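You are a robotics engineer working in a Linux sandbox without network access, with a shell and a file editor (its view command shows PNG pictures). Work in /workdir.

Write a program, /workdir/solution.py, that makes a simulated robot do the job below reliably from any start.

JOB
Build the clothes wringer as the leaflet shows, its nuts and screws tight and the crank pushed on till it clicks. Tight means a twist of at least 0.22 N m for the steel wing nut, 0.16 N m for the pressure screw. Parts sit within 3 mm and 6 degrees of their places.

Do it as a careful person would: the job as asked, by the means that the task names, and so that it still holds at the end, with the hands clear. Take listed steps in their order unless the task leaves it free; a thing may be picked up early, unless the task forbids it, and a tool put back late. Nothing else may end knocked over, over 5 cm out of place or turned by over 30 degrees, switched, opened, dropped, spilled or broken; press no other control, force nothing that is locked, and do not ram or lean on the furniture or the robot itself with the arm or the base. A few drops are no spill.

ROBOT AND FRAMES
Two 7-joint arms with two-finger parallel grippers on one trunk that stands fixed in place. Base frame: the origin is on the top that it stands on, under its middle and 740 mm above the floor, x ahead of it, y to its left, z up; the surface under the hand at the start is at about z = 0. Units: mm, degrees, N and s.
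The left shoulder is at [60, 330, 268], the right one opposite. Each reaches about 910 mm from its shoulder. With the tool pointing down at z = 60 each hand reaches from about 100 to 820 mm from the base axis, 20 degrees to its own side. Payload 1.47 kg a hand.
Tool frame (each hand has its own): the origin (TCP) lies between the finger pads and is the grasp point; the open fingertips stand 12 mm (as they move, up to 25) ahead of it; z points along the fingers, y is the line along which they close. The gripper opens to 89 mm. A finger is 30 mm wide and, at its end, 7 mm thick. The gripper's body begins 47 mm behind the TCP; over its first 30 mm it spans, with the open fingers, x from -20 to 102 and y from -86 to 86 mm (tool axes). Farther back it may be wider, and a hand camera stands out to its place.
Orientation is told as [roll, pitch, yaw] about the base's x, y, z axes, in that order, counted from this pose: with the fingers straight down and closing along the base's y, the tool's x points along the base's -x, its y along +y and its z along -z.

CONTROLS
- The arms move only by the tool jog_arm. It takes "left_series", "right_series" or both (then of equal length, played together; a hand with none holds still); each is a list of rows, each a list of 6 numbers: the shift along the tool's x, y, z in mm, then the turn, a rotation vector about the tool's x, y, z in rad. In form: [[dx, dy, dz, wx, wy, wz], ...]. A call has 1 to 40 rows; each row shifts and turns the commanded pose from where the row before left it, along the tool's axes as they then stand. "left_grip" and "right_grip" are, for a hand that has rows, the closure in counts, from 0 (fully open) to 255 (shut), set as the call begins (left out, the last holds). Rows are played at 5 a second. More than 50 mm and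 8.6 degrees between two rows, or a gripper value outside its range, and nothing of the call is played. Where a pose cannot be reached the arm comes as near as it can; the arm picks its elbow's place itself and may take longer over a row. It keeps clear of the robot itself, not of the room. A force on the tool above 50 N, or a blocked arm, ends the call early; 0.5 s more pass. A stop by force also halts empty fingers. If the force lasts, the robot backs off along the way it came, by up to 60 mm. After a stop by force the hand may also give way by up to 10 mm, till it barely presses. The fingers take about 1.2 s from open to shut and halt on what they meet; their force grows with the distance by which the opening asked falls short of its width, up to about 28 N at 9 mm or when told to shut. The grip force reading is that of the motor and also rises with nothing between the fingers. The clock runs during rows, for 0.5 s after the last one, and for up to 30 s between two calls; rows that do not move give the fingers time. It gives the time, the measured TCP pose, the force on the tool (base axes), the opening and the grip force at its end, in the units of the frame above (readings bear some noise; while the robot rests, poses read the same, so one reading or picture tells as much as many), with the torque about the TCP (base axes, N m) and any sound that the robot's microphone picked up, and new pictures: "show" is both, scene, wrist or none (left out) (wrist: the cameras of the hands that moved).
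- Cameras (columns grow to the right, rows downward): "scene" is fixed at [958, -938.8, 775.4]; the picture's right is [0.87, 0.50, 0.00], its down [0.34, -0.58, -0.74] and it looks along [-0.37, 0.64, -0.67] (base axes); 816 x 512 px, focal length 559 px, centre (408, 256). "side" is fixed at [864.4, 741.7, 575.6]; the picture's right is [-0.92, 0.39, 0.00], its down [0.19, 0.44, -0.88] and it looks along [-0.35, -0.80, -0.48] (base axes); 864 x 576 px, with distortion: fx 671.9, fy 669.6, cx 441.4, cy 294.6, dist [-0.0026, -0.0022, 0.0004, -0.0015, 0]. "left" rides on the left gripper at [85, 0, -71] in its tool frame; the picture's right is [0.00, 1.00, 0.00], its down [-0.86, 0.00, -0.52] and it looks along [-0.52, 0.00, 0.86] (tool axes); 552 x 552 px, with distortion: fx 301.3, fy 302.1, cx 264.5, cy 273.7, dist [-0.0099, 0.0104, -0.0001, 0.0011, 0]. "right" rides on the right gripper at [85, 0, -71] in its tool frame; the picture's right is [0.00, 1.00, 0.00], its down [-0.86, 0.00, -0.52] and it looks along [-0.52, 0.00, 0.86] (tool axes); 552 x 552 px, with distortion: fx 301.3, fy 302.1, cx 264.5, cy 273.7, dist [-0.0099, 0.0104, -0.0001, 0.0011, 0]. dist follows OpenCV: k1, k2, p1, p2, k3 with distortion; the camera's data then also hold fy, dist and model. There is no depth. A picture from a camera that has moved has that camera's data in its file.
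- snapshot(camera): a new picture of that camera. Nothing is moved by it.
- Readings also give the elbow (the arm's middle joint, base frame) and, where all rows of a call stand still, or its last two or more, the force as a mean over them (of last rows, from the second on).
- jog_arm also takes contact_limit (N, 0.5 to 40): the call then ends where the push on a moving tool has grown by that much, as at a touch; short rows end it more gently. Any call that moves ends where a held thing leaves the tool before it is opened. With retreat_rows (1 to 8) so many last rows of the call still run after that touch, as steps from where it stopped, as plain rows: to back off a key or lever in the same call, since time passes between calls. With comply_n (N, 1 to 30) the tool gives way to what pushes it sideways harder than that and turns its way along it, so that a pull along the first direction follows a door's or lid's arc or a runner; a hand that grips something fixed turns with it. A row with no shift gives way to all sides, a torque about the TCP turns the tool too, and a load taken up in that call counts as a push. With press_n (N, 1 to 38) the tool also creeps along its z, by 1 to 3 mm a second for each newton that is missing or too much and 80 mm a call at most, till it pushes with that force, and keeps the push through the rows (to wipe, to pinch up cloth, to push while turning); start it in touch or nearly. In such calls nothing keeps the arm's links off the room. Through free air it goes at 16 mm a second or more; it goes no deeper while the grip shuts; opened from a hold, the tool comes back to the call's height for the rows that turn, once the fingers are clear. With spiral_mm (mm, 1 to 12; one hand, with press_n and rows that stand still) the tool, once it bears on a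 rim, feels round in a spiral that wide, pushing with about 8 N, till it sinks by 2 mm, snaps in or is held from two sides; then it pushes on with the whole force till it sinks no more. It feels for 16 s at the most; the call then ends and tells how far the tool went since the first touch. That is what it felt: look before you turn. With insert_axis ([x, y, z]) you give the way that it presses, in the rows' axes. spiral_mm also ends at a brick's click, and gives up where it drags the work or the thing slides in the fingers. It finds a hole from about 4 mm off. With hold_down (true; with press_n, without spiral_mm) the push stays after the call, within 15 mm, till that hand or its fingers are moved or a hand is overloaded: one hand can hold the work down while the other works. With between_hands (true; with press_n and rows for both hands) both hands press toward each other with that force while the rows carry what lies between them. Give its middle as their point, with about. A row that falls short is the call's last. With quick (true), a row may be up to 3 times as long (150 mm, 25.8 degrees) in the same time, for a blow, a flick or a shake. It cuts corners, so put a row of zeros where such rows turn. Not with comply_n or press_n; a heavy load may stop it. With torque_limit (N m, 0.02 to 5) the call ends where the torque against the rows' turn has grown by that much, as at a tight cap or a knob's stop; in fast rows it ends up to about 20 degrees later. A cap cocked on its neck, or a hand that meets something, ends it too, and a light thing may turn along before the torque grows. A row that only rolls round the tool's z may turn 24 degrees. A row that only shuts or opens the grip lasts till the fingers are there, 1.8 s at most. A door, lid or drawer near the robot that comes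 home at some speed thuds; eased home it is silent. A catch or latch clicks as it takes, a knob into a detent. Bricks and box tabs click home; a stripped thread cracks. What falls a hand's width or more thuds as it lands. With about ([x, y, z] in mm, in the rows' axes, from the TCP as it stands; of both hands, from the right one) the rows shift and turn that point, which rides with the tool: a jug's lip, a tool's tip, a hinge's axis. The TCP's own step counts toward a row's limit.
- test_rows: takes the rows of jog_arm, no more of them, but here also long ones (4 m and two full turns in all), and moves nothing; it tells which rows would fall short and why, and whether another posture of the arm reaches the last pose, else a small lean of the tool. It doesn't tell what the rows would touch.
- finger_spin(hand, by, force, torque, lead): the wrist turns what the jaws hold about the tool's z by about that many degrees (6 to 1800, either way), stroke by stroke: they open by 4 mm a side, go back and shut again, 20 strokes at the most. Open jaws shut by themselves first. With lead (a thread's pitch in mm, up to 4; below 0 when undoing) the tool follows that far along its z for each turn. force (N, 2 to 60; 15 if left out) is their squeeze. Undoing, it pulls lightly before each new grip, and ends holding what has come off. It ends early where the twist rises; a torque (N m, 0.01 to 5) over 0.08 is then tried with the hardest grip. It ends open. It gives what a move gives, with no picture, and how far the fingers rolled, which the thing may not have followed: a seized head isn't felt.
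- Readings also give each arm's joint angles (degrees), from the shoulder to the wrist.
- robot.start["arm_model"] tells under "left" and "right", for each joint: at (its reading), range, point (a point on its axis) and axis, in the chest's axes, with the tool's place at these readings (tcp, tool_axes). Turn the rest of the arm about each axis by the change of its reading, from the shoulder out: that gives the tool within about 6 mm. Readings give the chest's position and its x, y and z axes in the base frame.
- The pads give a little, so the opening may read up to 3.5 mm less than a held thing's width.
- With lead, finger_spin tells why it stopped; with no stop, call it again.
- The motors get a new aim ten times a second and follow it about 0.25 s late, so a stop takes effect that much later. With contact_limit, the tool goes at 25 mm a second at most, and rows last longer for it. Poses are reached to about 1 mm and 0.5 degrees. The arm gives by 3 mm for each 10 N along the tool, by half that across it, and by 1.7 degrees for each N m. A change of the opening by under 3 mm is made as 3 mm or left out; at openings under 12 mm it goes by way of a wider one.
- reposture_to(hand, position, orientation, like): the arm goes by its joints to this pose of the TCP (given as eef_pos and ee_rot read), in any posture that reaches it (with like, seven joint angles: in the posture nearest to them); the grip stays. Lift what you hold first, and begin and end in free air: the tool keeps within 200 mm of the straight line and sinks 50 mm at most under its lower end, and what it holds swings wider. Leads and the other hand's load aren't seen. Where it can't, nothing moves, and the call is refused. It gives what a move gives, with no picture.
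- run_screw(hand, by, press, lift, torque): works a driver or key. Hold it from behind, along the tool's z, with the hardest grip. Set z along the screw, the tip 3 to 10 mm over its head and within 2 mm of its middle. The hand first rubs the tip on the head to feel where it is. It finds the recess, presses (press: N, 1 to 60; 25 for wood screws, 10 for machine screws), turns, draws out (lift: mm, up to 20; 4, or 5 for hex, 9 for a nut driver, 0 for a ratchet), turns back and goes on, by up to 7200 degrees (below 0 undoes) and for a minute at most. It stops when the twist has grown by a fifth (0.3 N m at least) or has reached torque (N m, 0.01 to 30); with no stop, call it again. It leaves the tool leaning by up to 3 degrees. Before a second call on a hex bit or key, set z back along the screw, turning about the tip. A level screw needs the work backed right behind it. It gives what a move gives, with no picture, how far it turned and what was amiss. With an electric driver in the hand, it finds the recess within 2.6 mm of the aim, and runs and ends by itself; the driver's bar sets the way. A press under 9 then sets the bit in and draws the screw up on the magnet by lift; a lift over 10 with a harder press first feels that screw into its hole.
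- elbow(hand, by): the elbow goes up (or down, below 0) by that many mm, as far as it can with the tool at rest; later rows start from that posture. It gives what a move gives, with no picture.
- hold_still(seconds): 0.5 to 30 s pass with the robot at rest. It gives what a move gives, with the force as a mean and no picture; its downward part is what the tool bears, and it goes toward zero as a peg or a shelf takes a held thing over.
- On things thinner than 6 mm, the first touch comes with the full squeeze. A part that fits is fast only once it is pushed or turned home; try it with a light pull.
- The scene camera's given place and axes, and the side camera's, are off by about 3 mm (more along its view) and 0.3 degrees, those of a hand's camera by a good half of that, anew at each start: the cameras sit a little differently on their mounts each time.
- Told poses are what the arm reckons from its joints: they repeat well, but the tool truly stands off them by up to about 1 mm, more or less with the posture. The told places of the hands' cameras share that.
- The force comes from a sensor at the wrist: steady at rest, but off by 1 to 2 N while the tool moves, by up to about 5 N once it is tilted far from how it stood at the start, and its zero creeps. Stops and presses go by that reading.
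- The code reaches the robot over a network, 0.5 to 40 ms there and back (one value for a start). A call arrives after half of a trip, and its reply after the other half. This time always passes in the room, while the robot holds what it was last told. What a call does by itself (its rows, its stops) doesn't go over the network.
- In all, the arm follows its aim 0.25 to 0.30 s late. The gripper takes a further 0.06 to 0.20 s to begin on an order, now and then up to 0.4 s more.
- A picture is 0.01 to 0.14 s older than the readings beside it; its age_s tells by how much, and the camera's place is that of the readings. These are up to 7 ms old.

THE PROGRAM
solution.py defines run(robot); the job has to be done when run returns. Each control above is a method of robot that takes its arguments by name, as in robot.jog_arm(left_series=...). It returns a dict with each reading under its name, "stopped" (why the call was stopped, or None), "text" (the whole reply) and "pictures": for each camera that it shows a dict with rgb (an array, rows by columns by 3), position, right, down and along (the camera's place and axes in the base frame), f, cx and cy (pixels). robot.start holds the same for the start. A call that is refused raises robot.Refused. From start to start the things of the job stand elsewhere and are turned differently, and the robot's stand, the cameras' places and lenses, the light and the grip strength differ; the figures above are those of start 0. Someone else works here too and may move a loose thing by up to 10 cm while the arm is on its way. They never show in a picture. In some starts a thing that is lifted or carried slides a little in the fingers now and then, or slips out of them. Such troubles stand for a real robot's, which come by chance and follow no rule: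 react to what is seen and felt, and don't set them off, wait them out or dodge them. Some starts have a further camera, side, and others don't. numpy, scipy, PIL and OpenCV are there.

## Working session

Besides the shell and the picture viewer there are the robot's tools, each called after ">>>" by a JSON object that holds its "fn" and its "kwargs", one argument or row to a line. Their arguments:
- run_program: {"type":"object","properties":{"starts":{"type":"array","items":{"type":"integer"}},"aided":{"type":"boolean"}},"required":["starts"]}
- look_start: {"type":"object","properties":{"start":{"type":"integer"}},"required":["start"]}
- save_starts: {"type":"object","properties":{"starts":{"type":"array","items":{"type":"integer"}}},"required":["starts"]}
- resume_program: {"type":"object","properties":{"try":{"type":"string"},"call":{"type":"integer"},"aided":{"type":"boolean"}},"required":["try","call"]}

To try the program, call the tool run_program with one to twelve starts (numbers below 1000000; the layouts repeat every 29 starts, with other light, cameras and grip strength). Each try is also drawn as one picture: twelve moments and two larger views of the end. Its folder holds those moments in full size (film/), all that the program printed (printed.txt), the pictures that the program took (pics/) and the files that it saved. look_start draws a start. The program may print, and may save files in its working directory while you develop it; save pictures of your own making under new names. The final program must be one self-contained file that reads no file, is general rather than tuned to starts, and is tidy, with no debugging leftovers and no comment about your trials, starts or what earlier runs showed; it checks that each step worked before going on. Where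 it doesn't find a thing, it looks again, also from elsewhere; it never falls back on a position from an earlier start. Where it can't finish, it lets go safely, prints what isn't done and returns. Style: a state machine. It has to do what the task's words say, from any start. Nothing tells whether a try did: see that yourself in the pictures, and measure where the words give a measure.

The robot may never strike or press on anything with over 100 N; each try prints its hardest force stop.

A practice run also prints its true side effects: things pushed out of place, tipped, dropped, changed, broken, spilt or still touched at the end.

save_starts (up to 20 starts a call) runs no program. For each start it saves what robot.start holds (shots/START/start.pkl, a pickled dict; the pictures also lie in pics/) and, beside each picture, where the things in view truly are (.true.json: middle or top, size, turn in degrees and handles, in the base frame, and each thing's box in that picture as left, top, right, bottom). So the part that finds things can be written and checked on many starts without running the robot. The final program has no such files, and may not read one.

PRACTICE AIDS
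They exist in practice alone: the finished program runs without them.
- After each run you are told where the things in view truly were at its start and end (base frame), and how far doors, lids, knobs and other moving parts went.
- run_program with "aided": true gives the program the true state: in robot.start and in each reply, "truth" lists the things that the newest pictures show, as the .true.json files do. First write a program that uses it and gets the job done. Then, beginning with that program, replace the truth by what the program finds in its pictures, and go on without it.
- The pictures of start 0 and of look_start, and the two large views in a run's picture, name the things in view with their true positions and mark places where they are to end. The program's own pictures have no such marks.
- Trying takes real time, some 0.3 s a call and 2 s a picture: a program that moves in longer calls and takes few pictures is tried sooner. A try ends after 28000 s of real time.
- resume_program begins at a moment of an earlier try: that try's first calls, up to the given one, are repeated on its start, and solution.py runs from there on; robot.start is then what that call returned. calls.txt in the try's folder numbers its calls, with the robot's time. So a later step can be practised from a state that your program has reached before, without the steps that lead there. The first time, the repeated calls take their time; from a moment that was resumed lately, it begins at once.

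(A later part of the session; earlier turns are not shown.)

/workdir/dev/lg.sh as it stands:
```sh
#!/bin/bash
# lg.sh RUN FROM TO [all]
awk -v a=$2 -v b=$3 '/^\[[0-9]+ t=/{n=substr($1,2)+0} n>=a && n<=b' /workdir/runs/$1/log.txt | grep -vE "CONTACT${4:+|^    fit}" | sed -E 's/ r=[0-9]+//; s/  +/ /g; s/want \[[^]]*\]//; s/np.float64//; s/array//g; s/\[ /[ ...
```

>>> {"fn": "run_program", "kwargs": {
  "starts": [11,12,13,17,18,19,20,21,24,25,27,28],
  "aided": true
}}

```text
start 11: the program ran to its end; ended at 1482 s after 718 calls; force stops 0; side effects: none; picture: runs/019_start11/film.png
truly, at the start (base frame, mm): wringer frame middle [452.0, -205.0, 104.0], turned 82.0 degrees; drip pan middle [550.0, 18.0, 14.0], turned -174.0 degrees; plain roller middle [525.0, -426.0, 24.0], turned 90.0 degrees; crank roller middle [525.0, -498.0, 24.0], turned 90.0 degrees; brass bearing middle [640.0, -565.0, 14.0], turned 90.0 degrees; saddle block middle [485.0, -565.0, 18.0], turned 90.0 degrees; coil spring middle [621.0, -219.0, 16.0], turned 92.0 degrees; feed board middle [509.0, -652.0, 22.0], turned 165.0 degrees; brass bearing middle [565.0, -565.0, 14.0], turned 90.0 degrees; saddle block middle [410.0, -565.0, 18.0], turned 90.0 degrees; coil spring middle [680.0, -217.0, 16.0], turned 92.0 degrees; feed board middle [527.0, 228.0, 20.0], turned -174.0 degrees; pressure bar middle [543.0, 87.0, 20.0], turned -174.0 degrees; top beam middle [535.0, 155.0, 22.0], turned -174.0 degrees; steel wing nut middle [685.0, -329.0, 14.0], turned 92.0 degrees; pressure screw middle [627.0, -331.0, 29.0], turned 92.0 degrees
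truly, at the end (base frame, mm): wringer frame middle [452.0, -205.0, 104.0], turned 82.0 degrees; drip pan middle [452.0, -205.0, 22.0], turned -98.0 degrees; plain roller middle [453.0, -207.0, 70.0], turned 172.0 degrees; crank roller middle [453.0, -192.0, 110.0], turned 172.0 degrees; brass bearing middle [469.0, -88.0, 66.0], turned 82.0 degrees; saddle block middle [435.0, -322.0, 136.0], turned 82.0 degrees; coil spring middle [436.0, -323.0, 150.0], turned 91.0 degrees; feed board middle [504.0, -212.0, 78.0], turned 82.0 degrees; brass bearing middle [436.0, -322.0, 66.0], turned 82.0 degrees; saddle block middle [469.0, -89.0, 136.0], turned -98.0 degrees; coil spring middle [470.0, -90.0, 150.0], turned 89.0 degrees; feed board middle [399.0, -198.0, 78.0], turned 82.0 degrees; pressure bar middle [452.0, -205.0, 168.0], turned -98.0 degrees; top beam middle [452.0, -206.0, 192.0], turned -98.0 degrees; steel wing nut middle [415.0, -319.0, 210.0], turned -88.0 degrees; pressure screw middle [461.0, -148.0, 201.0], turned -29.0 degrees
END ('finish', None) calls 718 t 1482.1 real 6421

start 12: the program ran to its end; ended at 1588 s after 774 calls; force stops 0; side effects: none; picture: runs/019_start12/film.png
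truly, at the start (base frame, mm): wringer frame middle [442.0, -217.0, 104.0], turned 93.0 degrees; drip pan middle [551.0, 8.0, 14.0], turned -175.0 degrees; plain roller middle [525.0, -426.0, 24.0], turned 90.0 degrees; crank roller middle [525.0, -496.0, 24.0], turned 90.0 degrees; brass bearing middle [648.0, -558.0, 14.0], turned 93.0 degrees; saddle block middle [504.0, -549.0, 18.0], turned -96.0 degrees; coil spring middle [616.0, -215.0, 16.0], turned 92.0 degrees; feed board middle [466.0, -664.0, 22.0], turned -9.0 degrees; brass bearing middle [565.0, -565.0, 14.0], turned 90.0 degrees; saddle block middle [399.0, -570.0, 18.0], turned -99.0 degrees; coil spring middle [675.0, -213.0, 16.0], turned 92.0 degrees; feed board middle [530.0, 218.0, 20.0], turned -175.0 degrees; pressure bar middle [544.0, 77.0, 20.0], turned -175.0 degrees; top beam middle [537.0, 145.0, 22.0], turned -175.0 degrees; steel wing nut middle [680.0, -324.0, 14.0], turned 92.0 degrees; pressure screw middle [622.0, -327.0, 29.0], turned 92.0 degrees
truly, at the end (base frame, mm): wringer frame middle [442.0, -217.0, 104.0], turned 93.0 degrees; drip pan middle [441.0, -215.0, 22.0], turned -87.0 degrees; plain roller middle [443.0, -218.0, 70.0], turned -177.0 degrees; crank roller middle [441.0, -204.0, 110.0], turned -177.0 degrees; brass bearing middle [449.0, -335.0, 66.0], turned 93.0 degrees; saddle block middle [449.0, -335.0, 136.0], turned -87.0 degrees; coil spring middle [449.0, -336.0, 150.0], turned 100.0 degrees; feed board middle [494.0, -214.0, 78.0], turned 93.0 degrees; brass bearing middle [435.0, -99.0, 66.0], turned 93.0 degrees; saddle block middle [435.0, -99.0, 136.0], turned -87.0 degrees; coil spring middle [436.0, -99.0, 150.0], turned 110.0 degrees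; feed board middle [389.0, -221.0, 78.0], turned 93.0 degrees; pressure bar middle [441.0, -217.0, 168.0], turned -87.0 degrees; top beam middle [442.0, -218.0, 192.0], turned -87.0 degrees; steel wing nut middle [429.0, -336.0, 210.0], turned -72.0 degrees; pressure screw middle [439.0, -160.0, 201.0], turned -19.0 degrees
END ('finish', None) calls 774 t 1588.0 real 6827

start 13: the program ran to its end; ended at 1497 s after 716 calls; force stops 0; side effects: none; picture: runs/019_start13/film.png
truly, at the start (base frame, mm): wringer frame middle [452.0, -219.0, 104.0], turned 92.0 degrees; drip pan middle [516.0, 8.0, 14.0], turned 174.0 degrees; plain roller middle [544.0, -426.0, 24.0], turned 88.0 degrees; crank roller middle [541.0, -498.0, 24.0], turned 88.0 degrees; brass bearing middle [654.0, -570.0, 14.0], turned 88.0 degrees; saddle block middle [517.0, -555.0, 18.0], turned 15.0 degrees; coil spring middle [600.0, -208.0, 16.0], turned 90.0 degrees; feed board middle [537.0, -632.0, 20.0], turned 178.0 degrees; brass bearing middle [579.0, -568.0, 14.0], turned 88.0 degrees; saddle block middle [424.0, -563.0, 18.0], turned 88.0 degrees; coil spring middle [660.0, -208.0, 16.0], turned 90.0 degrees; feed board middle [538.0, 218.0, 20.0], turned 174.0 degrees; pressure bar middle [523.0, 76.0, 20.0], turned 174.0 degrees; top beam middle [531.0, 145.0, 22.0], turned 174.0 degrees; steel wing nut middle [660.0, -320.0, 14.0], turned 90.0 degrees; pressure screw middle [602.0, -320.0, 29.0], turned 90.0 degrees
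truly, at the end (base frame, mm): wringer frame middle [452.0, -219.0, 104.0], turned 92.0 degrees; drip pan middle [452.0, -220.0, 22.0], turned -87.0 degrees; plain roller middle [452.0, -221.0, 70.0], turned -178.0 degrees; crank roller middle [452.0, -207.0, 110.0], turned -178.0 degrees; brass bearing middle [448.0, -102.0, 66.0], turned 92.0 degrees; saddle block middle [447.0, -102.0, 136.0], turned 92.0 degrees; coil spring middle [456.0, -338.0, 150.0], turned 92.0 degrees; feed board middle [504.0, -218.0, 78.0], turned 92.0 degrees; brass bearing middle [457.0, -338.0, 66.0], turned 92.0 degrees; saddle block middle [456.0, -338.0, 136.0], turned 92.0 degrees; coil spring middle [447.0, -101.0, 150.0], turned 93.0 degrees; feed board middle [400.0, -222.0, 78.0], turned 92.0 degrees; pressure bar middle [452.0, -220.0, 168.0], turned -88.0 degrees; top beam middle [453.0, -220.0, 192.0], turned -88.0 degrees; steel wing nut middle [467.0, -101.0, 210.0], turned 131.0 degrees; pressure screw middle [450.0, -162.0, 201.0], turned 161.0 degrees
END ('finish', None) calls 716 t 1496.9 real 6363

start 17: the program ran to its end; ended at 1484 s after 694 calls; force stops 0; side effects: none; picture: runs/019_start17/film.png
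truly, at the start (base frame, mm): wringer frame middle [445.0, -213.0, 104.0], turned 94.0 degrees; drip pan middle [546.0, 2.0, 14.0], turned -177.0 degrees; plain roller middle [495.0, -429.0, 24.0], turned 94.0 degrees; crank roller middle [500.0, -501.0, 24.0], turned 94.0 degrees; brass bearing middle [620.0, -560.0, 14.0], turned 94.0 degrees; saddle block middle [466.0, -572.0, 18.0], turned 94.0 degrees; coil spring middle [600.0, -208.0, 16.0], turned 90.0 degrees; feed board middle [510.0, -634.0, 20.0], turned -176.0 degrees; brass bearing middle [545.0, -566.0, 14.0], turned 94.0 degrees; saddle block middle [391.0, -577.0, 18.0], turned 94.0 degrees; coil spring middle [660.0, -208.0, 16.0], turned 90.0 degrees; feed board middle [536.0, 213.0, 20.0], turned -177.0 degrees; pressure bar middle [543.0, 71.0, 20.0], turned -177.0 degrees; top beam middle [540.0, 140.0, 22.0], turned -177.0 degrees; steel wing nut middle [660.0, -320.0, 14.0], turned 90.0 degrees; pressure screw middle [602.0, -320.0, 29.0], turned 90.0 degrees
truly, at the end (base frame, mm): wringer frame middle [445.0, -213.0, 104.0], turned 93.0 degrees; drip pan middle [445.0, -214.0, 22.0], turned -87.0 degrees; plain roller middle [446.0, -214.0, 70.0], turned -176.0 degrees; crank roller middle [444.0, -201.0, 110.0], turned -176.0 degrees; brass bearing middle [438.0, -95.0, 66.0], turned 94.0 degrees; saddle block middle [452.0, -331.0, 136.0], turned 93.0 degrees; coil spring middle [452.0, -331.0, 150.0], turned 93.0 degrees; feed board middle [497.0, -211.0, 78.0], turned 93.0 degrees; brass bearing middle [453.0, -331.0, 66.0], turned 94.0 degrees; saddle block middle [438.0, -95.0, 136.0], turned 94.0 degrees; coil spring middle [438.0, -95.0, 150.0], turned 87.0 degrees;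 feed board middle [393.0, -216.0, 78.0], turned 93.0 degrees; pressure bar middle [445.0, -213.0, 168.0], turned -86.0 degrees; top beam middle [445.0, -214.0, 192.0], turned -87.0 degrees; steel wing nut middle [458.0, -94.0, 210.0], turned -73.0 degrees; pressure screw middle [442.0, -156.0, 201.0], turned 162.0 degrees
END ('finish', None) calls 694 t 1483.5 real 6204

start 18: the program ran to its end; ended at 1733 s after 909 calls; force stops 0; side effects: none; picture: runs/019_start18/film.png
truly, at the start (base frame, mm): wringer frame middle [462.0, -197.0, 104.0], turned 93.0 degrees; drip pan middle [507.0, 5.0, 14.0], turned 179.0 degrees; plain roller middle [532.0, -436.0, 24.0], turned 89.0 degrees; crank roller middle [530.0, -508.0, 24.0], turned 89.0 degrees; brass bearing middle [636.0, -574.0, 14.0], turned 137.0 degrees; saddle block middle [510.0, -574.0, 18.0], turned -5.0 degrees; coil spring middle [599.0, -204.0, 16.0], turned 88.0 degrees; feed board middle [528.0, -642.0, 20.0], turned 179.0 degrees; brass bearing middle [569.0, -578.0, 14.0], turned 89.0 degrees; saddle block middle [414.0, -574.0, 18.0], turned 89.0 degrees; coil spring middle [659.0, -206.0, 16.0], turned 88.0 degrees; feed board middle [512.0, 216.0, 20.0], turned 179.0 degrees; pressure bar middle [509.0, 74.0, 20.0], turned 179.0 degrees; top beam middle [510.0, 143.0, 22.0], turned 179.0 degrees; steel wing nut middle [656.0, -317.0, 14.0], turned 88.0 degrees; pressure screw middle [598.0, -316.0, 29.0], turned 88.0 degrees
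truly, at the end (base frame, mm): wringer frame middle [462.0, -197.0, 104.0], turned 92.0 degrees; drip pan middle [463.0, -196.0, 22.0], turned 92.0 degrees; plain roller middle [461.0, -199.0, 70.0], turned -178.0 degrees; crank roller middle [462.0, -185.0, 110.0], turned -177.0 degrees; brass bearing middle [456.0, -79.0, 66.0], turned 92.0 degrees; saddle block middle [456.0, -80.0, 136.0], turned 93.0 degrees; coil spring middle [465.0, -315.0, 150.0], turned 86.0 degrees; feed board middle [514.0, -196.0, 78.0], turned 92.0 degrees; brass bearing middle [466.0, -315.0, 66.0], turned 92.0 degrees; saddle block middle [467.0, -316.0, 136.0], turned 92.0 degrees; coil spring middle [455.0, -80.0, 150.0], turned 92.0 degrees; feed board middle [407.0, -200.0, 84.0], turned 92.0 degrees; pressure bar middle [461.0, -197.0, 168.0], turned -87.0 degrees; top beam middle [463.0, -197.0, 192.0], turned -88.0 degrees; steel wing nut middle [477.0, -78.0, 210.0], turned 134.0 degrees; pressure screw middle [460.0, -139.0, 201.0], turned 162.0 degrees
END ('finish', None) calls 909 t 1732.9 real 7430

start 19: the program ran to its end; ended at 299 s after 116 calls; force stops 0; side effects: none; picture: runs/019_start19/film.png
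truly, at the start (base frame, mm): wringer frame middle [451.0, -224.0, 104.0], turned 90.0 degrees; drip pan middle [525.0, 4.0, 14.0], turned 180.0 degrees; plain roller middle [523.0, -441.0, 24.0], turned 88.0 degrees; crank roller middle [520.0, -513.0, 24.0], turned 88.0 degrees; brass bearing middle [632.0, -586.0, 14.0], turned 88.0 degrees; saddle block middle [477.0, -580.0, 18.0], turned 88.0 degrees; coil spring middle [609.0, -201.0, 16.0], turned 85.0 degrees; feed board middle [515.0, -647.0, 20.0], turned 178.0 degrees; brass bearing middle [557.0, -583.0, 14.0], turned 88.0 degrees; saddle block middle [402.0, -577.0, 18.0], turned 88.0 degrees; coil spring middle [669.0, -206.0, 16.0], turned 85.0 degrees; feed board middle [505.0, 235.0, 22.0], turned 10.0 degrees; pressure bar middle [525.0, 73.0, 20.0], turned -180.0 degrees; top beam middle [525.0, 142.0, 22.0], turned -180.0 degrees; steel wing nut middle [660.0, -318.0, 14.0], turned 85.0 degrees; pressure screw middle [602.0, -313.0, 29.0], turned 85.0 degrees
truly, at the end (base frame, mm): wringer frame middle [451.0, -224.0, 104.0], turned 90.0 degrees; drip pan middle [451.0, -224.0, 22.0], turned -91.0 degrees; plain roller middle [523.0, -441.0, 24.0], turned 88.0 degrees; crank roller middle [520.0, -513.0, 24.0], turned 88.0 degrees; brass bearing middle [588.0, -562.0, 14.0], turned 89.0 degrees; saddle block middle [477.0, -580.0, 18.0], turned 88.0 degrees; coil spring middle [609.0, -201.0, 16.0], turned 85.0 degrees; feed board middle [515.0, -647.0, 20.0], turned 178.0 degrees; brass bearing middle [451.0, -341.0, 66.0], turned 90.0 degrees; saddle block middle [402.0, -577.0, 18.0], turned 88.0 degrees; coil spring middle [669.0, -206.0, 16.0], turned 85.0 degrees; feed board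 middle [505.0, 235.0, 22.0], turned 10.0 degrees; pressure bar middle [525.0, 73.0, 20.0], turned 180.0 degrees; top beam middle [525.0, 142.0, 22.0], turned 180.0 degrees; steel wing nut middle [660.0, -318.0, 14.0], turned 85.0 degrees; pressure screw middle [602.0, -313.0, 29.0], turned 85.0 degrees
END ('finish', 'left bearing') calls 116 t 299.3 real 895

start 20: the program ran to its end; ended at 1906 s after 1075 calls; force stops 0; side effects: none; picture: runs/019_start20/film.png
truly, at the start (base frame, mm): wringer frame middle [441.0, -224.0, 104.0], turned 94.0 degrees; drip pan middle [517.0, -4.0, 14.0], turned -179.0 degrees; plain roller middle [547.0, -429.0, 24.0], turned 91.0 degrees; crank roller middle [548.0, -501.0, 24.0], turned 91.0 degrees; brass bearing middle [664.0, -569.0, 14.0], turned 91.0 degrees; saddle block middle [519.0, -563.0, 18.0], turned -13.0 degrees; coil spring middle [609.0, -208.0, 16.0], turned 88.0 degrees; feed board middle [607.0, -622.0, 19.0], turned 1.0 degrees; brass bearing middle [589.0, -569.0, 14.0], turned 91.0 degrees; saddle block middle [434.0, -571.0, 18.0], turned 91.0 degrees; coil spring middle [669.0, -210.0, 16.0], turned 88.0 degrees; feed board middle [512.0, 207.0, 20.0], turned -179.0 degrees; pressure bar middle [500.0, 61.0, 20.0], turned -175.0 degrees; top beam middle [514.0, 134.0, 22.0], turned -179.0 degrees; steel wing nut middle [665.0, -322.0, 14.0], turned 88.0 degrees; pressure screw middle [607.0, -320.0, 29.0], turned 88.0 degrees
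truly, at the end (base frame, mm): wringer frame middle [441.0, -224.0, 104.0], turned 94.0 degrees; drip pan middle [442.0, -224.0, 22.0], turned -86.0 degrees; plain roller middle [440.0, -226.0, 70.0], turned -176.0 degrees; crank roller middle [441.0, -211.0, 110.0], turned -176.0 degrees; brass bearing middle [433.0, -106.0, 66.0], turned 94.0 degrees; saddle block middle [433.0, -107.0, 136.0], turned 94.0 degrees; coil spring middle [448.0, -342.0, 150.0], turned 91.0 degrees; feed board middle [494.0, -221.0, 78.0], turned 94.0 degrees; brass bearing middle [449.0, -342.0, 66.0], turned 94.0 degrees; saddle block middle [449.0, -342.0, 136.0], turned 94.0 degrees; coil spring middle [432.0, -107.0, 150.0], turned 84.0 degrees; feed board middle [388.0, -227.0, 78.0], turned 94.0 degrees; pressure bar middle [441.0, -224.0, 168.0], turned -86.0 degrees; top beam middle [442.0, -223.0, 192.0], turned -86.0 degrees; steel wing nut middle [429.0, -343.0, 210.0], turned 102.0 degrees; pressure screw middle [438.0, -165.0, 201.0], turned 164.0 degrees
END ('finish', 'crank') calls 1075 t 1905.6 real 8229

start 21: the program ran to its end; ended at 1600 s after 794 calls; force stops 0; side effects: none; picture: runs/019_start21/film.png
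truly, at the start (base frame, mm): wringer frame middle [446.0, -211.0, 104.0], turned 86.0 degrees; drip pan middle [510.0, 12.0, 14.0], turned 179.0 degrees; plain roller middle [533.0, -423.0, 24.0], turned 87.0 degrees; crank roller middle [529.0, -495.0, 24.0], turned 87.0 degrees; brass bearing middle [640.0, -569.0, 14.0], turned 87.0 degrees; saddle block middle [485.0, -559.0, 18.0], turned 87.0 degrees; coil spring middle [600.0, -208.0, 16.0], turned 90.0 degrees; feed board middle [557.0, -643.0, 21.0], turned 164.0 degrees; brass bearing middle [565.0, -564.0, 14.0], turned 87.0 degrees; saddle block middle [410.0, -555.0, 18.0], turned 87.0 degrees; coil spring middle [660.0, -208.0, 16.0], turned 90.0 degrees; feed board middle [512.0, 223.0, 20.0], turned 179.0 degrees; pressure bar middle [510.0, 81.0, 20.0], turned 179.0 degrees; top beam middle [511.0, 150.0, 22.0], turned 179.0 degrees; steel wing nut middle [660.0, -320.0, 14.0], turned 90.0 degrees; pressure screw middle [602.0, -320.0, 29.0], turned 90.0 degrees
truly, at the end (base frame, mm): wringer frame middle [446.0, -211.0, 104.0], turned 86.0 degrees; drip pan middle [445.0, -210.0, 22.0], turned -94.0 degrees; plain roller middle [445.0, -211.0, 70.0], turned 176.0 degrees; crank roller middle [447.0, -198.0, 110.0], turned 176.0 degrees; brass bearing middle [453.0, -93.0, 66.0], turned 86.0 degrees; saddle block middle [454.0, -93.0, 136.0], turned -94.0 degrees; coil spring middle [439.0, -328.0, 150.0], turned -5.0 degrees; feed board middle [499.0, -213.0, 78.0], turned 86.0 degrees; brass bearing middle [438.0, -329.0, 66.0], turned 86.0 degrees; saddle block middle [439.0, -329.0, 136.0], turned 86.0 degrees; coil spring middle [453.0, -94.0, 150.0], turned 91.0 degrees; feed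 board middle [394.0, -208.0, 78.0], turned 86.0 degrees; pressure bar middle [446.0, -211.0, 168.0], turned -94.0 degrees; top beam middle [446.0, -210.0, 192.0], turned -94.0 degrees; steel wing nut middle [474.0, -94.0, 210.0], turned 132.0 degrees; pressure screw middle [450.0, -152.0, 201.0], turned 153.0 degrees
END ('finish', None) calls 794 t 1599.5 real 6858

start 24: the program ran to its end; ended at 1481 s after 681 calls; force stops 0; side effects: none; picture: runs/019_start24/film.png
truly, at the start (base frame, mm): wringer frame middle [442.0, -161.0, 104.0], turned 96.0 degrees; drip pan middle [552.0, 59.0, 14.0], turned -179.0 degrees; plain roller middle [509.0, -388.0, 24.0], turned 98.0 degrees; crank roller middle [519.0, -459.0, 24.0], turned 98.0 degrees; brass bearing middle [643.0, -511.0, 14.0], turned 98.0 degrees; saddle block middle [471.0, -529.0, 18.0], turned -14.0 degrees; coil spring middle [613.0, -150.0, 16.0], turned 89.0 degrees; feed board middle [538.0, -591.0, 20.0], turned -172.0 degrees; brass bearing middle [569.0, -521.0, 14.0], turned 98.0 degrees; saddle block middle [391.0, -555.0, 18.0], turned -73.0 degrees; coil spring middle [673.0, -151.0, 16.0], turned 89.0 degrees; feed board middle [549.0, 270.0, 20.0], turned -179.0 degrees; pressure bar middle [551.0, 128.0, 20.0], turned -179.0 degrees; top beam middle [550.0, 197.0, 22.0], turned -179.0 degrees; steel wing nut middle [671.0, -263.0, 14.0], turned 89.0 degrees; pressure screw middle [613.0, -262.0, 29.0], turned 89.0 degrees
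truly, at the end (base frame, mm): wringer frame middle [442.0, -161.0, 104.0], turned 95.0 degrees; drip pan middle [442.0, -160.0, 22.0], turned -85.0 degrees; plain roller middle [443.0, -163.0, 70.0], turned -174.0 degrees; crank roller middle [440.0, -148.0, 110.0], turned -174.0 degrees; brass bearing middle [431.0, -43.0, 66.0], turned 96.0 degrees; saddle block middle [454.0, -279.0, 136.0], turned 96.0 degrees; coil spring middle [455.0, -278.0, 150.0], turned 91.0 degrees; feed board middle [495.0, -156.0, 78.0], turned 95.0 degrees; brass bearing middle [454.0, -279.0, 66.0], turned 96.0 degrees; saddle block middle [431.0, -44.0, 136.0], turned 96.0 degrees; coil spring middle [431.0, -43.0, 150.0], turned 94.0 degrees; feed board middle [390.0, -166.0, 78.0], turned 96.0 degrees; pressure bar middle [442.0, -161.0, 168.0], turned 96.0 degrees; top beam middle [442.0, -161.0, 192.0], turned 95.0 degrees; steel wing nut middle [434.0, -280.0, 210.0], turned 110.0 degrees; pressure screw middle [436.0, -104.0, 201.0], turned 165.0 degrees
END ('finish', None) calls 681 t 1480.6 real 6304

start 25: the program ran to its end; ended at 1467 s after 667 calls; force stops 0; side effects: none; picture: runs/019_start25/film.png
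truly, at the start (base frame, mm): wringer frame middle [456.0, -201.0, 104.0], turned 93.0 degrees; drip pan middle [545.0, 5.0, 14.0], turned -179.0 degrees; plain roller middle [513.0, -433.0, 24.0], turned 91.0 degrees; crank roller middle [513.0, -505.0, 24.0], turned 91.0 degrees; brass bearing middle [629.0, -572.0, 14.0], turned 91.0 degrees; saddle block middle [474.0, -574.0, 18.0], turned 91.0 degrees; coil spring middle [601.0, -200.0, 16.0], turned 86.0 degrees; feed board middle [515.0, -638.0, 20.0], turned -179.0 degrees; brass bearing middle [554.0, -573.0, 14.0], turned 91.0 degrees; saddle block middle [399.0, -575.0, 18.0], turned 91.0 degrees; coil spring middle [661.0, -204.0, 16.0], turned 86.0 degrees; feed board middle [541.0, 216.0, 20.0], turned -179.0 degrees; pressure bar middle [543.0, 74.0, 20.0], turned -179.0 degrees; top beam middle [542.0, 143.0, 22.0], turned -179.0 degrees; steel wing nut middle [653.0, -316.0, 14.0], turned 86.0 degrees; pressure screw middle [595.0, -312.0, 29.0], turned 86.0 degrees
truly, at the end (base frame, mm): wringer frame middle [456.0, -201.0, 104.0], turned 93.0 degrees; drip pan middle [456.0, -200.0, 22.0], turned -87.0 degrees; plain roller middle [455.0, -202.0, 70.0], turned -177.0 degrees; crank roller middle [455.0, -189.0, 110.0], turned -177.0 degrees; brass bearing middle [449.0, -84.0, 66.0], turned 93.0 degrees; saddle block middle [462.0, -320.0, 136.0], turned 93.0 degrees; coil spring middle [463.0, -319.0, 150.0], turned 85.0 degrees; feed board middle [509.0, -199.0, 78.0], turned 93.0 degrees; brass bearing middle [462.0, -319.0, 66.0], turned 93.0 degrees; saddle block middle [450.0, -84.0, 136.0], turned 93.0 degrees; coil spring middle [450.0, -83.0, 150.0], turned 80.0 degrees;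 feed board middle [403.0, -205.0, 78.0], turned 93.0 degrees; pressure bar middle [456.0, -201.0, 168.0], turned -87.0 degrees; top beam middle [456.0, -202.0, 192.0], turned -87.0 degrees; steel wing nut middle [442.0, -320.0, 210.0], turned 103.0 degrees; pressure screw middle [453.0, -144.0, 201.0], turned 163.0 degrees
END ('finish', None) calls 667 t 1467.2 real 6175

start 27: the program ran to its end; ended at 1473 s after 704 calls; force stops 0; side effects: none; picture: runs/019_start27/film.png
truly, at the start (base frame, mm): wringer frame middle [462.0, -220.0, 104.0], turned 90.0 degrees; drip pan middle [514.0, 4.0, 14.0], turned 178.0 degrees; plain roller middle [519.0, -435.0, 24.0], turned 90.0 degrees; crank roller middle [518.0, -506.0, 24.0], turned 90.0 degrees; brass bearing middle [633.0, -575.0, 14.0], turned 90.0 degrees; saddle block middle [464.0, -570.0, 18.0], turned -80.0 degrees; coil spring middle [597.0, -217.0, 16.0], turned 88.0 degrees; feed board middle [536.0, -648.0, 21.0], turned 170.0 degrees; brass bearing middle [558.0, -575.0, 14.0], turned 90.0 degrees; saddle block middle [403.0, -574.0, 18.0], turned 90.0 degrees; coil spring middle [657.0, -219.0, 16.0], turned 88.0 degrees; feed board middle [519.0, 215.0, 20.0], turned 178.0 degrees; pressure bar middle [516.0, 73.0, 20.0], turned 178.0 degrees; top beam middle [517.0, 142.0, 22.0], turned 178.0 degrees; steel wing nut middle [653.0, -331.0, 14.0], turned 88.0 degrees; pressure screw middle [595.0, -329.0, 29.0], turned 88.0 degrees
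truly, at the end (base frame, mm): wringer frame middle [461.0, -221.0, 104.0], turned 89.0 degrees; drip pan middle [461.0, -221.0, 22.0], turned -91.0 degrees; plain roller middle [460.0, -222.0, 70.0], turned 179.0 degrees; crank roller middle [462.0, -208.0, 110.0], turned 179.0 degrees; brass bearing middle [462.0, -102.0, 66.0], turned 89.0 degrees; saddle block middle [462.0, -102.0, 136.0], turned 89.0 degrees; coil spring middle [461.0, -339.0, 150.0], turned 86.0 degrees; feed board middle [514.0, -221.0, 78.0], turned 89.0 degrees; brass bearing middle [460.0, -339.0, 66.0], turned 89.0 degrees; saddle block middle [460.0, -339.0, 136.0], turned 90.0 degrees; coil spring middle [461.0, -103.0, 150.0], turned 83.0 degrees; feed board middle [409.0, -221.0, 78.0], turned 90.0 degrees; pressure bar middle [461.0, -221.0, 168.0], turned -91.0 degrees; top beam middle [461.0, -221.0, 192.0], turned -91.0 degrees; steel wing nut middle [482.0, -103.0, 210.0], turned 127.0 degrees; pressure screw middle [462.0, -163.0, 201.0], turned 159.0 degrees
END ('finish', 'crank') calls 704 t 1472.9 real 6311

start 28: the program ran to its end; ended at 1551 s after 755 calls; force stops 0; side effects: none; picture: runs/019_start28/film.png
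truly, at the start (base frame, mm): wringer frame middle [448.0, -216.0, 104.0], turned 89.0 degrees; drip pan middle [521.0, -5.0, 14.0], turned -179.0 degrees; plain roller middle [525.0, -426.0, 24.0], turned 90.0 degrees; crank roller middle [525.0, -497.0, 24.0], turned 90.0 degrees; brass bearing middle [640.0, -565.0, 14.0], turned 90.0 degrees; saddle block middle [485.0, -565.0, 18.0], turned 90.0 degrees; coil spring middle [618.0, -217.0, 16.0], turned 93.0 degrees; feed board middle [566.0, -661.0, 22.0], turned -19.0 degrees; brass bearing middle [565.0, -565.0, 14.0], turned 90.0 degrees; saddle block middle [410.0, -565.0, 18.0], turned 90.0 degrees; coil spring middle [678.0, -214.0, 16.0], turned 93.0 degrees; feed board middle [516.0, 206.0, 20.0], turned -179.0 degrees; pressure bar middle [519.0, 64.0, 20.0], turned -179.0 degrees; top beam middle [518.0, 133.0, 22.0], turned -179.0 degrees; steel wing nut middle [683.0, -326.0, 14.0], turned 93.0 degrees; pressure screw middle [625.0, -328.0, 29.0], turned 93.0 degrees
truly, at the end (base frame, mm): wringer frame middle [448.0, -216.0, 104.0], turned 89.0 degrees; drip pan middle [449.0, -214.0, 22.0], turned -91.0 degrees; plain roller middle [447.0, -216.0, 70.0], turned 179.0 degrees; crank roller middle [449.0, -204.0, 110.0], turned 180.0 degrees; brass bearing middle [449.0, -98.0, 66.0], turned 89.0 degrees; saddle block middle [449.0, -98.0, 136.0], turned -90.0 degrees; coil spring middle [447.0, -336.0, 150.0], turned 98.0 degrees; feed board middle [501.0, -217.0, 78.0], turned 89.0 degrees; brass bearing middle [446.0, -334.0, 66.0], turned 89.0 degrees; saddle block middle [447.0, -335.0, 136.0], turned 89.0 degrees; coil spring middle [449.0, -97.0, 150.0], turned 95.0 degrees; feed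 board middle [395.0, -215.0, 78.0], turned 89.0 degrees; pressure bar middle [448.0, -216.0, 168.0], turned -90.0 degrees; top beam middle [447.0, -217.0, 192.0], turned -91.0 degrees; steel wing nut middle [427.0, -334.0, 210.0], turned -81.0 degrees; pressure screw middle [448.0, -159.0, 201.0], turned -21.0 degrees
END ('finish', None) calls 755 t 1551.0 real 6675
```

```bash
cd /workdir/runs; for r in 019_*; do echo "== $r  beside: $(grep -E '^\[[0-9]+ t=.*try_beside' $r/log.txt | sed -E 's/.*try_beside: //' | sort | uniq -c | awk '{$1=$1};1' | tr '\n' ',')"; awk '/^\[[0-9]+ t=/{s=$0} /Setback|Not done|^No /{print "   ", substr(s,1,50), "|", substr($0,1,120)}' $r/log.txt | sed -E 's/ r=[0-9]+//' | head -14; grep -E "INSPECT crank like" $r/log.txt | sed -E 's/ +/ /g'; done 2>/dev/null | cut -c1-200
```

```text
== 019_start11  beside: 3 crank,2 far feed board,3 right pressure screw,1 top beam,
 INSPECT crank like 0.85 [ 3.98 0.09 -0.71 0.92 2.87 5.44]
 INSPECT crank like 0.86 [4.89 0.52 0.31 3.01 2.05 7.14]
 INSPECT crank like 0.80 [ 0.87 0.24 1.1 1.9 0.07 -0.58]
== 019_start12  beside: 3 left pressure screw,1 left saddle,6 right pressure screw,
    [50 t=145] approach: right bearing ('right', | Setback: the bearing is no longer where it was
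    [651 t=1359] take: near feed board  | Setback: the left arm was stopped: stopped in row 4 (left hand): the held thing left the tool; the commanded pose is now
    [686 t=1423] take: far feed board  | Setback: the right arm was stopped: stopped in row 4 (right hand): the held thing left the tool; the commanded pose is n
 INSPECT crank like 0.90 [1.86 0.23 0.69 4.91 3.26 2.05]
 INSPECT crank like 0.81 [ 2.95 0.53 -1.14 0.99 2.18 3.76]
 INSPECT crank like 0.79 [ 0.21 0.11 -0.38 -0.42 0.42 -1.3 ]
== 019_start13  beside: 1 crank,2 left bearing,1 left pressure screw,1 right bearing,1 right saddle,1 top beam,
 INSPECT crank like 0.92 [ 2.08 0.07 -0.58 8.8 2.84 3.29]
 INSPECT crank like 0.87 [ 1.86 0. -0.1 1.14 2.31 4.71]
 INSPECT crank like 0.86 [-0.81 0.16 -0.02 0.46 -0.1 -0.66]
== 019_start17  beside: 1 crank,1 left bearing,4 left pressure screw,
 INSPECT crank like 0.88 [ 2.41 -0.11 0.25 12.19 3.56 3.99]
 INSPECT crank like 0.87 [2.1 0.15 0.2 2.08 1.46 5.17]
 INSPECT crank like 0.82 [-0.03 0.18 0.23 0.37 -0.18 -0.92]
== 019_start18  beside: 1 left bearing,2 left pressure screw,1 left saddle,2 near feed board,10 plain roller,11 right pressure screw,
    [71 t=187] approach: left bearing ('right',  | Setback: the bearing is no longer where it was
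    [216 t=398] try_beside: plain roller  | Setback: the plain roller does not go in
    [632 t=1176] try_beside: right pressure scr | Setback: the right pressure screw does not go in
 INSPECT crank like 0.91 [-1.45 -0.14 -1.71 4.5 1.22 2.41]
 INSPECT crank like 0.71 [ 4.47 0.95 -1.72 2.32 1.81 1.69]
 INSPECT crank like 0.78 [ 4.93 0.68 -1.13 2.09 -0.53 -1.5 ]
== 019_start19  beside: 
    [79 t=197] approach: left bearing ('right',  | Setback: the bearing is no longer where it was
    [115 t=295] search: left bearing  | No bearing is to be found that can be taken.
    [115 t=295] finish: left bearing  | Not done: left bearing, plain roller, crank roller, right saddle, left saddle, right spring, left spring, pressure bar, 
== 019_start20  beside: 30 crank,4 crank roller,1 left bearing,4 plain roller,1 right saddle,2 top beam,
    [214 t=394] try_beside: crank roller  | Setback: the crank roller has slid in the fingers
    [745 t=1448] take: far feed board  | Setback: the right arm was stopped: stopped in row 4 (right hand): the held thing left the tool; the commanded pose is n
    [855 t=1603] try_beside: crank  | Setback: the crank does not go in
    [931 t=1696] try_beside: crank  | Setback: the crank does not go in
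    [1007 t=1788] try_beside: crank  | Setback: the crank does not go in
    [1024 t=1814] find_frame: crank  | Setback: the frame is not to be seen
    [1030 t=1826] find_frame: crank  | Setback: the frame is not to be seen
    [1036 t=1836] find_frame: crank  | Setback: the frame is not to be seen
    [1042 t=1846] find_frame: crank  | Setback: the frame is not to be seen
    [1048 t=1857] find_frame: crank  | Setback: the frame is not to be seen
    [1054 t=1868] find_frame: crank  | Setback: the frame is not to be seen
    [1060 t=1878] find_frame: crank  | Setback: the frame is not to be seen
    [1068 t=1891] find_frame: crank  | Setback: the frame is not to be seen
    [1074 t=1901] finish: crank  | Not done: crank
== 019_start21  beside: 2 crank,3 drip pan,3 left bearing,1 right saddle,
    [59 t=147] try_beside: drip pan  | Setback: the drip pan has slid in the fingers
 INSPECT crank like 0.89 [ 1.86 0.13 -0.75 6.21 3.29 4.34]
 INSPECT crank like 0.85 [ 2.09 -0.17 -0.69 4.99 3.59 4.13]
 INSPECT crank like 0.80 [ 0.14 0.03 -0.32 1.38 0.03 -0.84]
== 019_start24  beside: 1 left bearing,
    [163 t=351] approach: right saddle ('right' | Setback: the saddle is no longer where it was
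 INSPECT crank like 1.01 [ 1.87 0.44 -0.63 9.68 3.06 4.51]
 INSPECT crank like 1.09 [ 1.71 0.22 -0.47 3.67 2.03 5.68]
 INSPECT crank like 1.09 [ 0.99 -0.43 -0.12 0.75 0.05 -0.03]
== 019_start25  beside: 
    [600 t=1334] take: crank  | Setback: the fingers shut to 0.0 mm on the crank
 INSPECT crank like 0.91 [ 1.52 0.29 -0.42 2.16 2.55 4.49]
 INSPECT crank like 0.87 [ 1.17 0.28 -1.07 1.61 2.15 4.51]
 INSPECT crank like 0.81 [-0.21 -0.11 0.18 -0.75 0.15 -0.94]
== 019_start27  beside: 1 left bearing,2 plain roller,
    [620 t=1329] carry: crank (11.3, array([-0. | Setback: the right arm did not arrive: stopped in row 25 (right hand): the arm was blocked; the commanded pose is now th
    [622 t=1336] carry: crank (11.3, array([-0. | Setback: the right arm did not arrive: stopped in row 8 (right hand): the arm was blocked; the commanded pose is now the
    [624 t=1339] carry: crank (11.3, array([-0. | Setback: the right arm did not arrive: stopped in row 7 (right hand): the arm was blocked (hand on something outside); t
    [633 t=1354] insert: crank  | Setback: stopped in row 3 (right hand): the arm was blocked (forearm on something outside); the commanded pose is now th
    [647 t=1374] insert: crank  | Setback: stopped in row 3 (right hand): the arm was blocked (forearm on something outside); the commanded pose is now th
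    [667 t=1405] find_frame: crank  | Setback: the frame is not to be seen
    [673 t=1417] find_frame: crank  | Setback: the frame is not to be seen
    [679 t=1428] find_frame: crank  | Setback: the frame is not to be seen
    [685 t=1437] find_frame: crank  | Setback: the frame is not to be seen
    [691 t=1448] find_frame: crank  | Setback: the frame is not to be seen
    [697 t=1458] find_frame: crank  | Setback: the frame is not to be seen
    [703 t=1469] finish: crank  | Not done: crank
== 019_start28  beside: 3 crank,1 left bearing,1 left saddle,1 near feed board,1 right saddle,4 top beam,
    [682 t=1420] carry: crank (11.2, array([ 0. | Setback: the right arm did not arrive: stopped in row 23 (right hand): the arm was blocked (hand on something outside); 
 INSPECT crank like 0.93 [ 2.01 0.65 -0.02 5.43 3.06 3.39]
 INSPECT crank like 0.89 [ 0.84 0.55 -1.21 1.88 2.44 4.68]
 INSPECT crank like 0.89 [-0.75 -0.04 -0.4 2.67 0.02 -1.11]
```

```bash
cd /workdir/dev; ./lg.sh 019_start27 608 668 | cut -c1-200 | head -70; ./lg.sh 019_start28 670 700 | cut -c1-200 | head -40; grep -E "joints" ../runs/019_start2[78]/log.txt | head
```

```text
[609 t=1309] let_go: far feed board 
[611 t=1312] check: far feed board 
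 fit v613 board d [0.15 0.02 -0.13 -0.03 -0.03 -0.05] like 0.99
 fit v613 board d [0.18 0.02 -0.14 -0.04 0. -0.03] like 0.99
 INSPECT far feed board like 1.12 [0.15 0.02 -0.13 -0.03 -0.03 -0.05]
 TRUTH board in frame [1.5 -54.4 78.1] yaw 90.0 tilt 0 minus mine [1.4 1.5 0.1] frame err [1.6 2.2] 89.6
[613 t=1316] choose: crank 
[613 t=1316] approach: crank ('right', ([0. , 18.72, 22.1]), 1.1, 24.0, 0.0, True, 82)
 fit v615 crank d [0.04 1.03 0.64 -0.96 -0.25 0.47] like 0.67
 fit v615 crank d [0.13 -0.34 0.76 -0.42 -0.32 0.49] like 0.61
 fit v615 crank d [-0.1 0.28 0.08 0.06 -0.05 -0.11] like 0.59
 fit v617 crank d [0.33 0.01 0.43 -0.76 0.41 0.19] like 0.58
 fit v617 crank d [0.26 -0.04 0.5 -0.7 0.25 0.25] like 0.59
 fit v617 crank d [-0.04 0.17 0.1 -0.09 0.06 -0.13] like 0.59
[617 t=1323] take: crank 
 joints [5.1, 13.9, -6.3, 74.8, 1.4, 91.1, -1.0] [-11.0, 35.7, 20.4, 108.3, 42.6, 39.8, 63.6]
 #618 jog_arm ['the right forearm leant on something, up to 24 N']
 joints [5.1, 13.9, -6.3, 74.8, 1.4, 91.1, -1.0] [-11.0, 35.6, 20.4, 108.4, 42.5, 39.9, 63.6]
 #619 jog_arm ['the right forearm leant on something, up to 24 N']
 joints [5.1, 13.9, -6.3, 74.8, 1.4, 91.1, -1.0] [-10.8, 31.9, 20.2, 109.5, 41.8, 42.9, 66.3]
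 #620 jog_arm ['the right forearm leant on something, up to 23 N']
[620 t=1329] carry: crank (11.3, ([-0.5 , -0.5 , -2.8 , 0.15, -0.08, -0.02]))
 joints [5.1, 13.9, -6.3, 74.8, 1.4, 91.1, -1.0] [-28.0, -37.3, 81.7, 153.6, -4.8, 7.3, 66.1]
 #621 jog_arm stopped in row 25 (right hand): the arm was blocked; the commanded pose is now the measured one ['the right wrist leant on something, up to 46 N', 'hardest 
Setback: the right arm did not arrive: stopped in row 25 (right hand): the arm was blocked; the commanded pose is now the measured one
[621 t=1335] recover: crank 
 joints [5.1, 13.9, -6.3, 74.8, 1.4, 91.1, -1.0] [-28.0, -37.3, 81.8, 153.6, -4.8, 7.3, 66.1]
 #622 jog_arm ['the right wrist leant on something, up to 7 N', 'hardest press of base, trunk or arm so far: 35 N', 'stops so far: 1']
[622 t=1336] carry: crank (11.3, ([-0.43, 0.02, -2.8 , -0.03, -0.23, 0.04]))
 joints [5.1, 13.9, -6.3, 74.8, 1.4, 91.1, -1.0] [-26.0, -37.6, 80.2, 154.5, -4.7, 7.5, 65.6]
 #623 jog_arm stopped in row 8 (right hand): the arm was blocked; the commanded pose is now the measured one ['the right wrist leant on something, up to 65 N', 'hardest p
Setback: the right arm did not arrive: stopped in row 8 (right hand): the arm was blocked; the commanded pose is now the measured one
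[623 t=1338] recover: crank 
 #624 jog_arm ['hardest press of base, trunk or arm so far: 35 N', 'stops so far: 2']
[624 t=1339] carry: crank (11.3, ([-0.22, -0.11, -2.82, -0.05, -0.19, 0.02]))
 joints [5.1, 13.9, -6.3, 74.8, 1.4, 91.1, -1.0] [-27.1, -37.9, 81.0, 154.1, -4.6, 6.8, 66.3]
 #625 jog_arm stopped in row 7 (right hand): the arm was blocked (hand on something outside); the commanded pose is now the measured one ['the right wrist leant on someth
Setback: the right arm did not arrive: stopped in row 7 (right hand): the arm was blocked (hand on something outside); the commanded pose is now the measured one
[625 t=1341] recover: crank 
 joints [5.1, 13.9, -6.3, 74.8, 1.4, 91.1, -1.0] [-27.0, -37.9, 80.9, 154.2, -4.6, 6.8, 66.2]
 #626 jog_arm ['the right wrist leant on something, up to 12 N', 'hardest press of base, trunk or arm so far: 35 N', 'stops so far: 3']
[626 t=1342] carry: crank (11.3, ([-0.31, -0.02, -3.03, -0.05, -0.22, 0.02]))
 joints [5.1, 13.9, -6.3, 74.8, 1.4, 91.1, -1.0] [-9.2, 28.5, 17.4, 109.4, 42.6, 46.5, 66.9]
 #627 jog_arm ['the right wrist leant on something, up to 6 N', 'hardest press of base, trunk or arm so far: 35 N', 'stops so far: 3']
 fit v628 crank d [0.49 -0.27 0.52 0.25 0.13 -0.02] like 0.52
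 fit v628 crank d [0.09 0.89 0.3 0.29 1.27 2.38] like 0.73
 #629 jog_arm ['hardest press of base, trunk or arm so far: 35 N', 'stops so far: 3']
 fit v630 crank d [-0.01 -0.08 0.01 -0.01 -0.02 -0.01] like 0.73
 fit v630 crank d [-0. -0.2 -0.04 -0.05 -0.07 -0.02] like 0.73
 #631 jog_arm ['hardest press of base, trunk or arm so far: 35 N', 'stops so far: 3']
 t1351 h 26.0/26.4 off [-0.5 -0.5 -0.]  F [-0.1 -0.1 -0.] T [-0.03 -0. -0.02] 
 #632 jog_arm ['hardest press of base, trunk or arm so far: 35 N', 'stops so far: 3']
 t1353 h 24.9/25.2 off [-0.3 -0.3 0.]  F [-0.1 0.1 -0.2] T [0. 0. -0.02] 
 #633 jog_arm ['hardest press of base, trunk or arm so far: 35 N', 'stops so far: 3']
 t1354 h 23.2/24.0 off [0.1 0.8 0.]  F [0. 0. -0.1] T [-0.01 -0. -0.01] 
[633 t=1354] insert: crank 
 #634 jog_arm ['hardest press of base, trunk or arm so far: 35 N', 'stops so far: 3']
 t1356 h 17.0/18.0 off [0.2 -0.6 -0.]  F [-0.2 -0.1 0.] T [-0.02 -0.01 -0.01] 
 joints [5.1, 13.9, -6.3, 74.8, 1.4, 91.1, -1.0] [-9.2, 32.5, 18.1, 110.8, 46.6, 38.6, 61.8]
 #635 jog_arm ['the right forearm leant on something, up to 25 N', 'hardest press of base, trunk or arm so far: 35 N', 'stops so far: 3']
 t1357 h 11.1/4.5 off [7.4 -4.5 -0.]  F [0. 0.2 -0.1] T [-0.05 -0.01 -0.02] 
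 joints [5.1, 13.9, -6.3, 74.8, 1.4, 91.1, -1.0] [-9.4, 33.0, 18.1, 110.4, 47.1, 37.7, 60.9]
 #636 jog_arm ['the right forearm leant on something, up to 47 N', 'hardest press of base, trunk or arm so far: 47 N', 'stops so far: 3']
 t1360 h 10.0/-3.5 off [13.3 -7.9 -0.]  F [-0.1 0. -0.] T [-0.05 -0.02 -0.03] 
 joints [5.1, 13.9, -6.3, 74.8, 1.4, 91.1, -1.0] [-9.3, 33.0, 18.1, 110.4, 47.1, 37.3, 61.0]
 #637 jog_arm stopped in row 3 (right hand): the arm was blocked (forearm on something outside); the commanded pose is now the measured one ['the right forearm leant on s
Setback: stopped in row 3 (right hand): the arm was blocked (forearm on something outside); the commanded pose is now the measured one
[637 t=1362] recover: crank 
 #638 jog_arm ['hardest press of base, trunk or arm so far: 54 N', 'stops so far: 4']
 joints [5.1, 13.9, -6.3, 74.8, 1.4, 91.1, -1.0] [-8.5, 29.4, 18.0, 112.2, 46.0, 40.4, 64.4]
[671 t=1399] let_go: far feed board 
[673 t=1402] check: far feed board 
 fit v675 board d [0.29 -0.29 -0.06 0.33 -0.14 0.22] like 0.96
 fit v675 board d [0.4 -0.29 -0.06 0.37 -0.06 0.27] like 0.96
 INSPECT far feed board like 1.09 [0.29 -0.29 -0.06 0.33 -0.14 0.22]
 TRUTH board in frame [-0.3 -52.6 77.9] yaw 89.0 tilt 0 minus mine [-0.4 -0.3 -0.1] frame err [-0.5 0.2] 89.4
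[675 t=1407] choose: crank 
[675 t=1407] approach: crank ('right', ([0. , 18.72, 22.1]), 1.1, 24.0, 0.0, True, 82)
 fit v677 crank d [-1.01 -0.81 0.42 -0.67 -0.37 0.23] like 0.66
 fit v677 crank d [-0.77 0.18 -0.52 -0.49 -0.46 0.2] like 0.62
 fit v677 crank d [0.08 -0.37 -0.13 -0.16 0.02 -0.07] like 0.58
 fit v679 crank d [-0.52 -1.81 0.36 0.31 0.49 0.33] like 0.64
 fit v679 crank d [-0.41 -0. -0.14 -0.01 0.2 0.44] like 0.63
 fit v679 crank d [0. -0.19 -0.12 -0.15 0.08 -0.15] like 0.62
[679 t=1414] take: crank 
[682 t=1420] carry: crank (11.2, ([0.4 , 0.8 , -1.6 , -0.08, 0.04, 0.04]))
 joints [4.5, 14.2, -5.7, 74.3, 1.8, 91.4, -1.4] [-26.7, -34.4, 79.8, 154.0, -23.5, 7.5, 82.5]
 #683 jog_arm stopped in row 23 (right hand): the arm was blocked (hand on something outside); the commanded pose is now the measured one ['the right wrist leant on somet
Setback: the right arm did not arrive: stopped in row 23 (right hand): the arm was blocked (hand on something outside); the commanded pose is now the measured one
[683 t=1425] recover: crank 
 #684 jog_arm ['stops so far: 1']
[684 t=1426] carry: crank (11.2, ([0.38, 0.55, -0.96, -0.09, 0.04, -0.07]))
 joints [4.5, 14.2, -5.7, 74.3, 1.8, 91.4, -1.4] [-29.6, -35.1, 82.6, 153.9, -23.8, 6.4, 83.2]
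 #685 jog_arm ['the right wrist leant on something, up to 21 N', 'stops so far: 1']
 elbow {'hand': 'right', 'by': 52.43577964602156} -> [42.9, -277.0, 559.9]
 #686 elbow ['stops so far: 1']
 fit v687 crank d [-0.16 -1.38 -0.14 -0.33 -0.16 0.23] like 0.69
 fit v687 crank d [-0.24 -1.36 -0.09 -0.44 -0.14 1.03] like 0.74
 fit v687 frame d [0.25 0.65 -0.07 -0.01 -0.02 0.05] like 0.34
 #688 jog_arm ['stops so far: 1']
 fit v689 crank d [-0.01 -0.16 0.1 -0.07 -0.23 0.32] like 0.73
 fit v689 crank d [-0.06 -0.19 0.71 -0.58 -0.22 0.8] like 0.72
 fit v689 frame d [0.01 0.67 -0.18 0.01 0.02 -0.15] like 0.31
 #690 jog_arm ['stops so far: 1']
 t1437 h 18.7/19.0 off [0.9 -1.1 -0.]  F [-0.2 0.3 0.4] T [-0.05 0.06 -0.05] 
 #691 jog_arm ['stops so far: 1']
 t1438 h 17.6/17.8 off [-0.2 0.4 -0.]  F [-0.2 0. 0.2] T [-0.02 0.04 -0.02] 
 #692 jog_arm ['stops so far: 1']
 t1439 h 16.1/16.6 off [0.3 -0. -0.]  F [0. 0.1 0.4] T [-0.04 0.07 0.02] 
[692 t=1439] insert: crank 
../runs/019_start27/log.txt:   joints [5.1, 13.9, -6.3, 74.8, 1.4, 91.1, -1.0] [-11.0, 35.7, 20.4, 108.3, 42.6, 39.8, 63.6]
../runs/019_start27/log.txt:   joints [5.1, 13.9, -6.3, 74.8, 1.4, 91.1, -1.0] [-11.0, 35.6, 20.4, 108.4, 42.5, 39.9, 63.6]
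../runs/019_start27/log.txt:   joints [5.1, 13.9, -6.3, 74.8, 1.4, 91.1, -1.0] [-10.8, 31.9, 20.2, 109.5, 41.8, 42.9, 66.3]
../runs/019_start27/log.txt:   joints [5.1, 13.9, -6.3, 74.8, 1.4, 91.1, -1.0] [-28.0, -37.3, 81.7, 153.6, -4.8, 7.3, 66.1]
../runs/019_start27/log.txt:   joints [5.1, 13.9, -6.3, 74.8, 1.4, 91.1, -1.0] [-28.0, -37.3, 81.8, 153.6, -4.8, 7.3, 66.1]
../runs/019_start27/log.txt:   joints [5.1, 13.9, -6.3, 74.8, 1.4, 91.1, -1.0] [-26.0, -37.6, 80.2, 154.5, -4.7, 7.5, 65.6]
../runs/019_start27/log.txt:   joints [5.1, 13.9, -6.3, 74.8, 1.4, 91.1, -1.0] [-27.1, -37.9, 81.0, 154.1, -4.6, 6.8, 66.3]
../runs/019_start27/log.txt:   joints [5.1, 13.9, -6.3, 74.8, 1.4, 91.1, -1.0] [-27.0, -37.9, 80.9, 154.2, -4.6, 6.8, 66.2]
../runs/019_start27/log.txt:   joints [5.1, 13.9, -6.3, 74.8, 1.4, 91.1, -1.0] [-9.2, 28.5, 17.4, 109.4, 42.6, 46.5, 66.9]
../runs/019_start27/log.txt:   joints [5.1, 13.9, -6.3, 74.8, 1.4, 91.1, -1.0] [-9.2, 32.5, 18.1, 110.8, 46.6, 38.6, 61.8]
```

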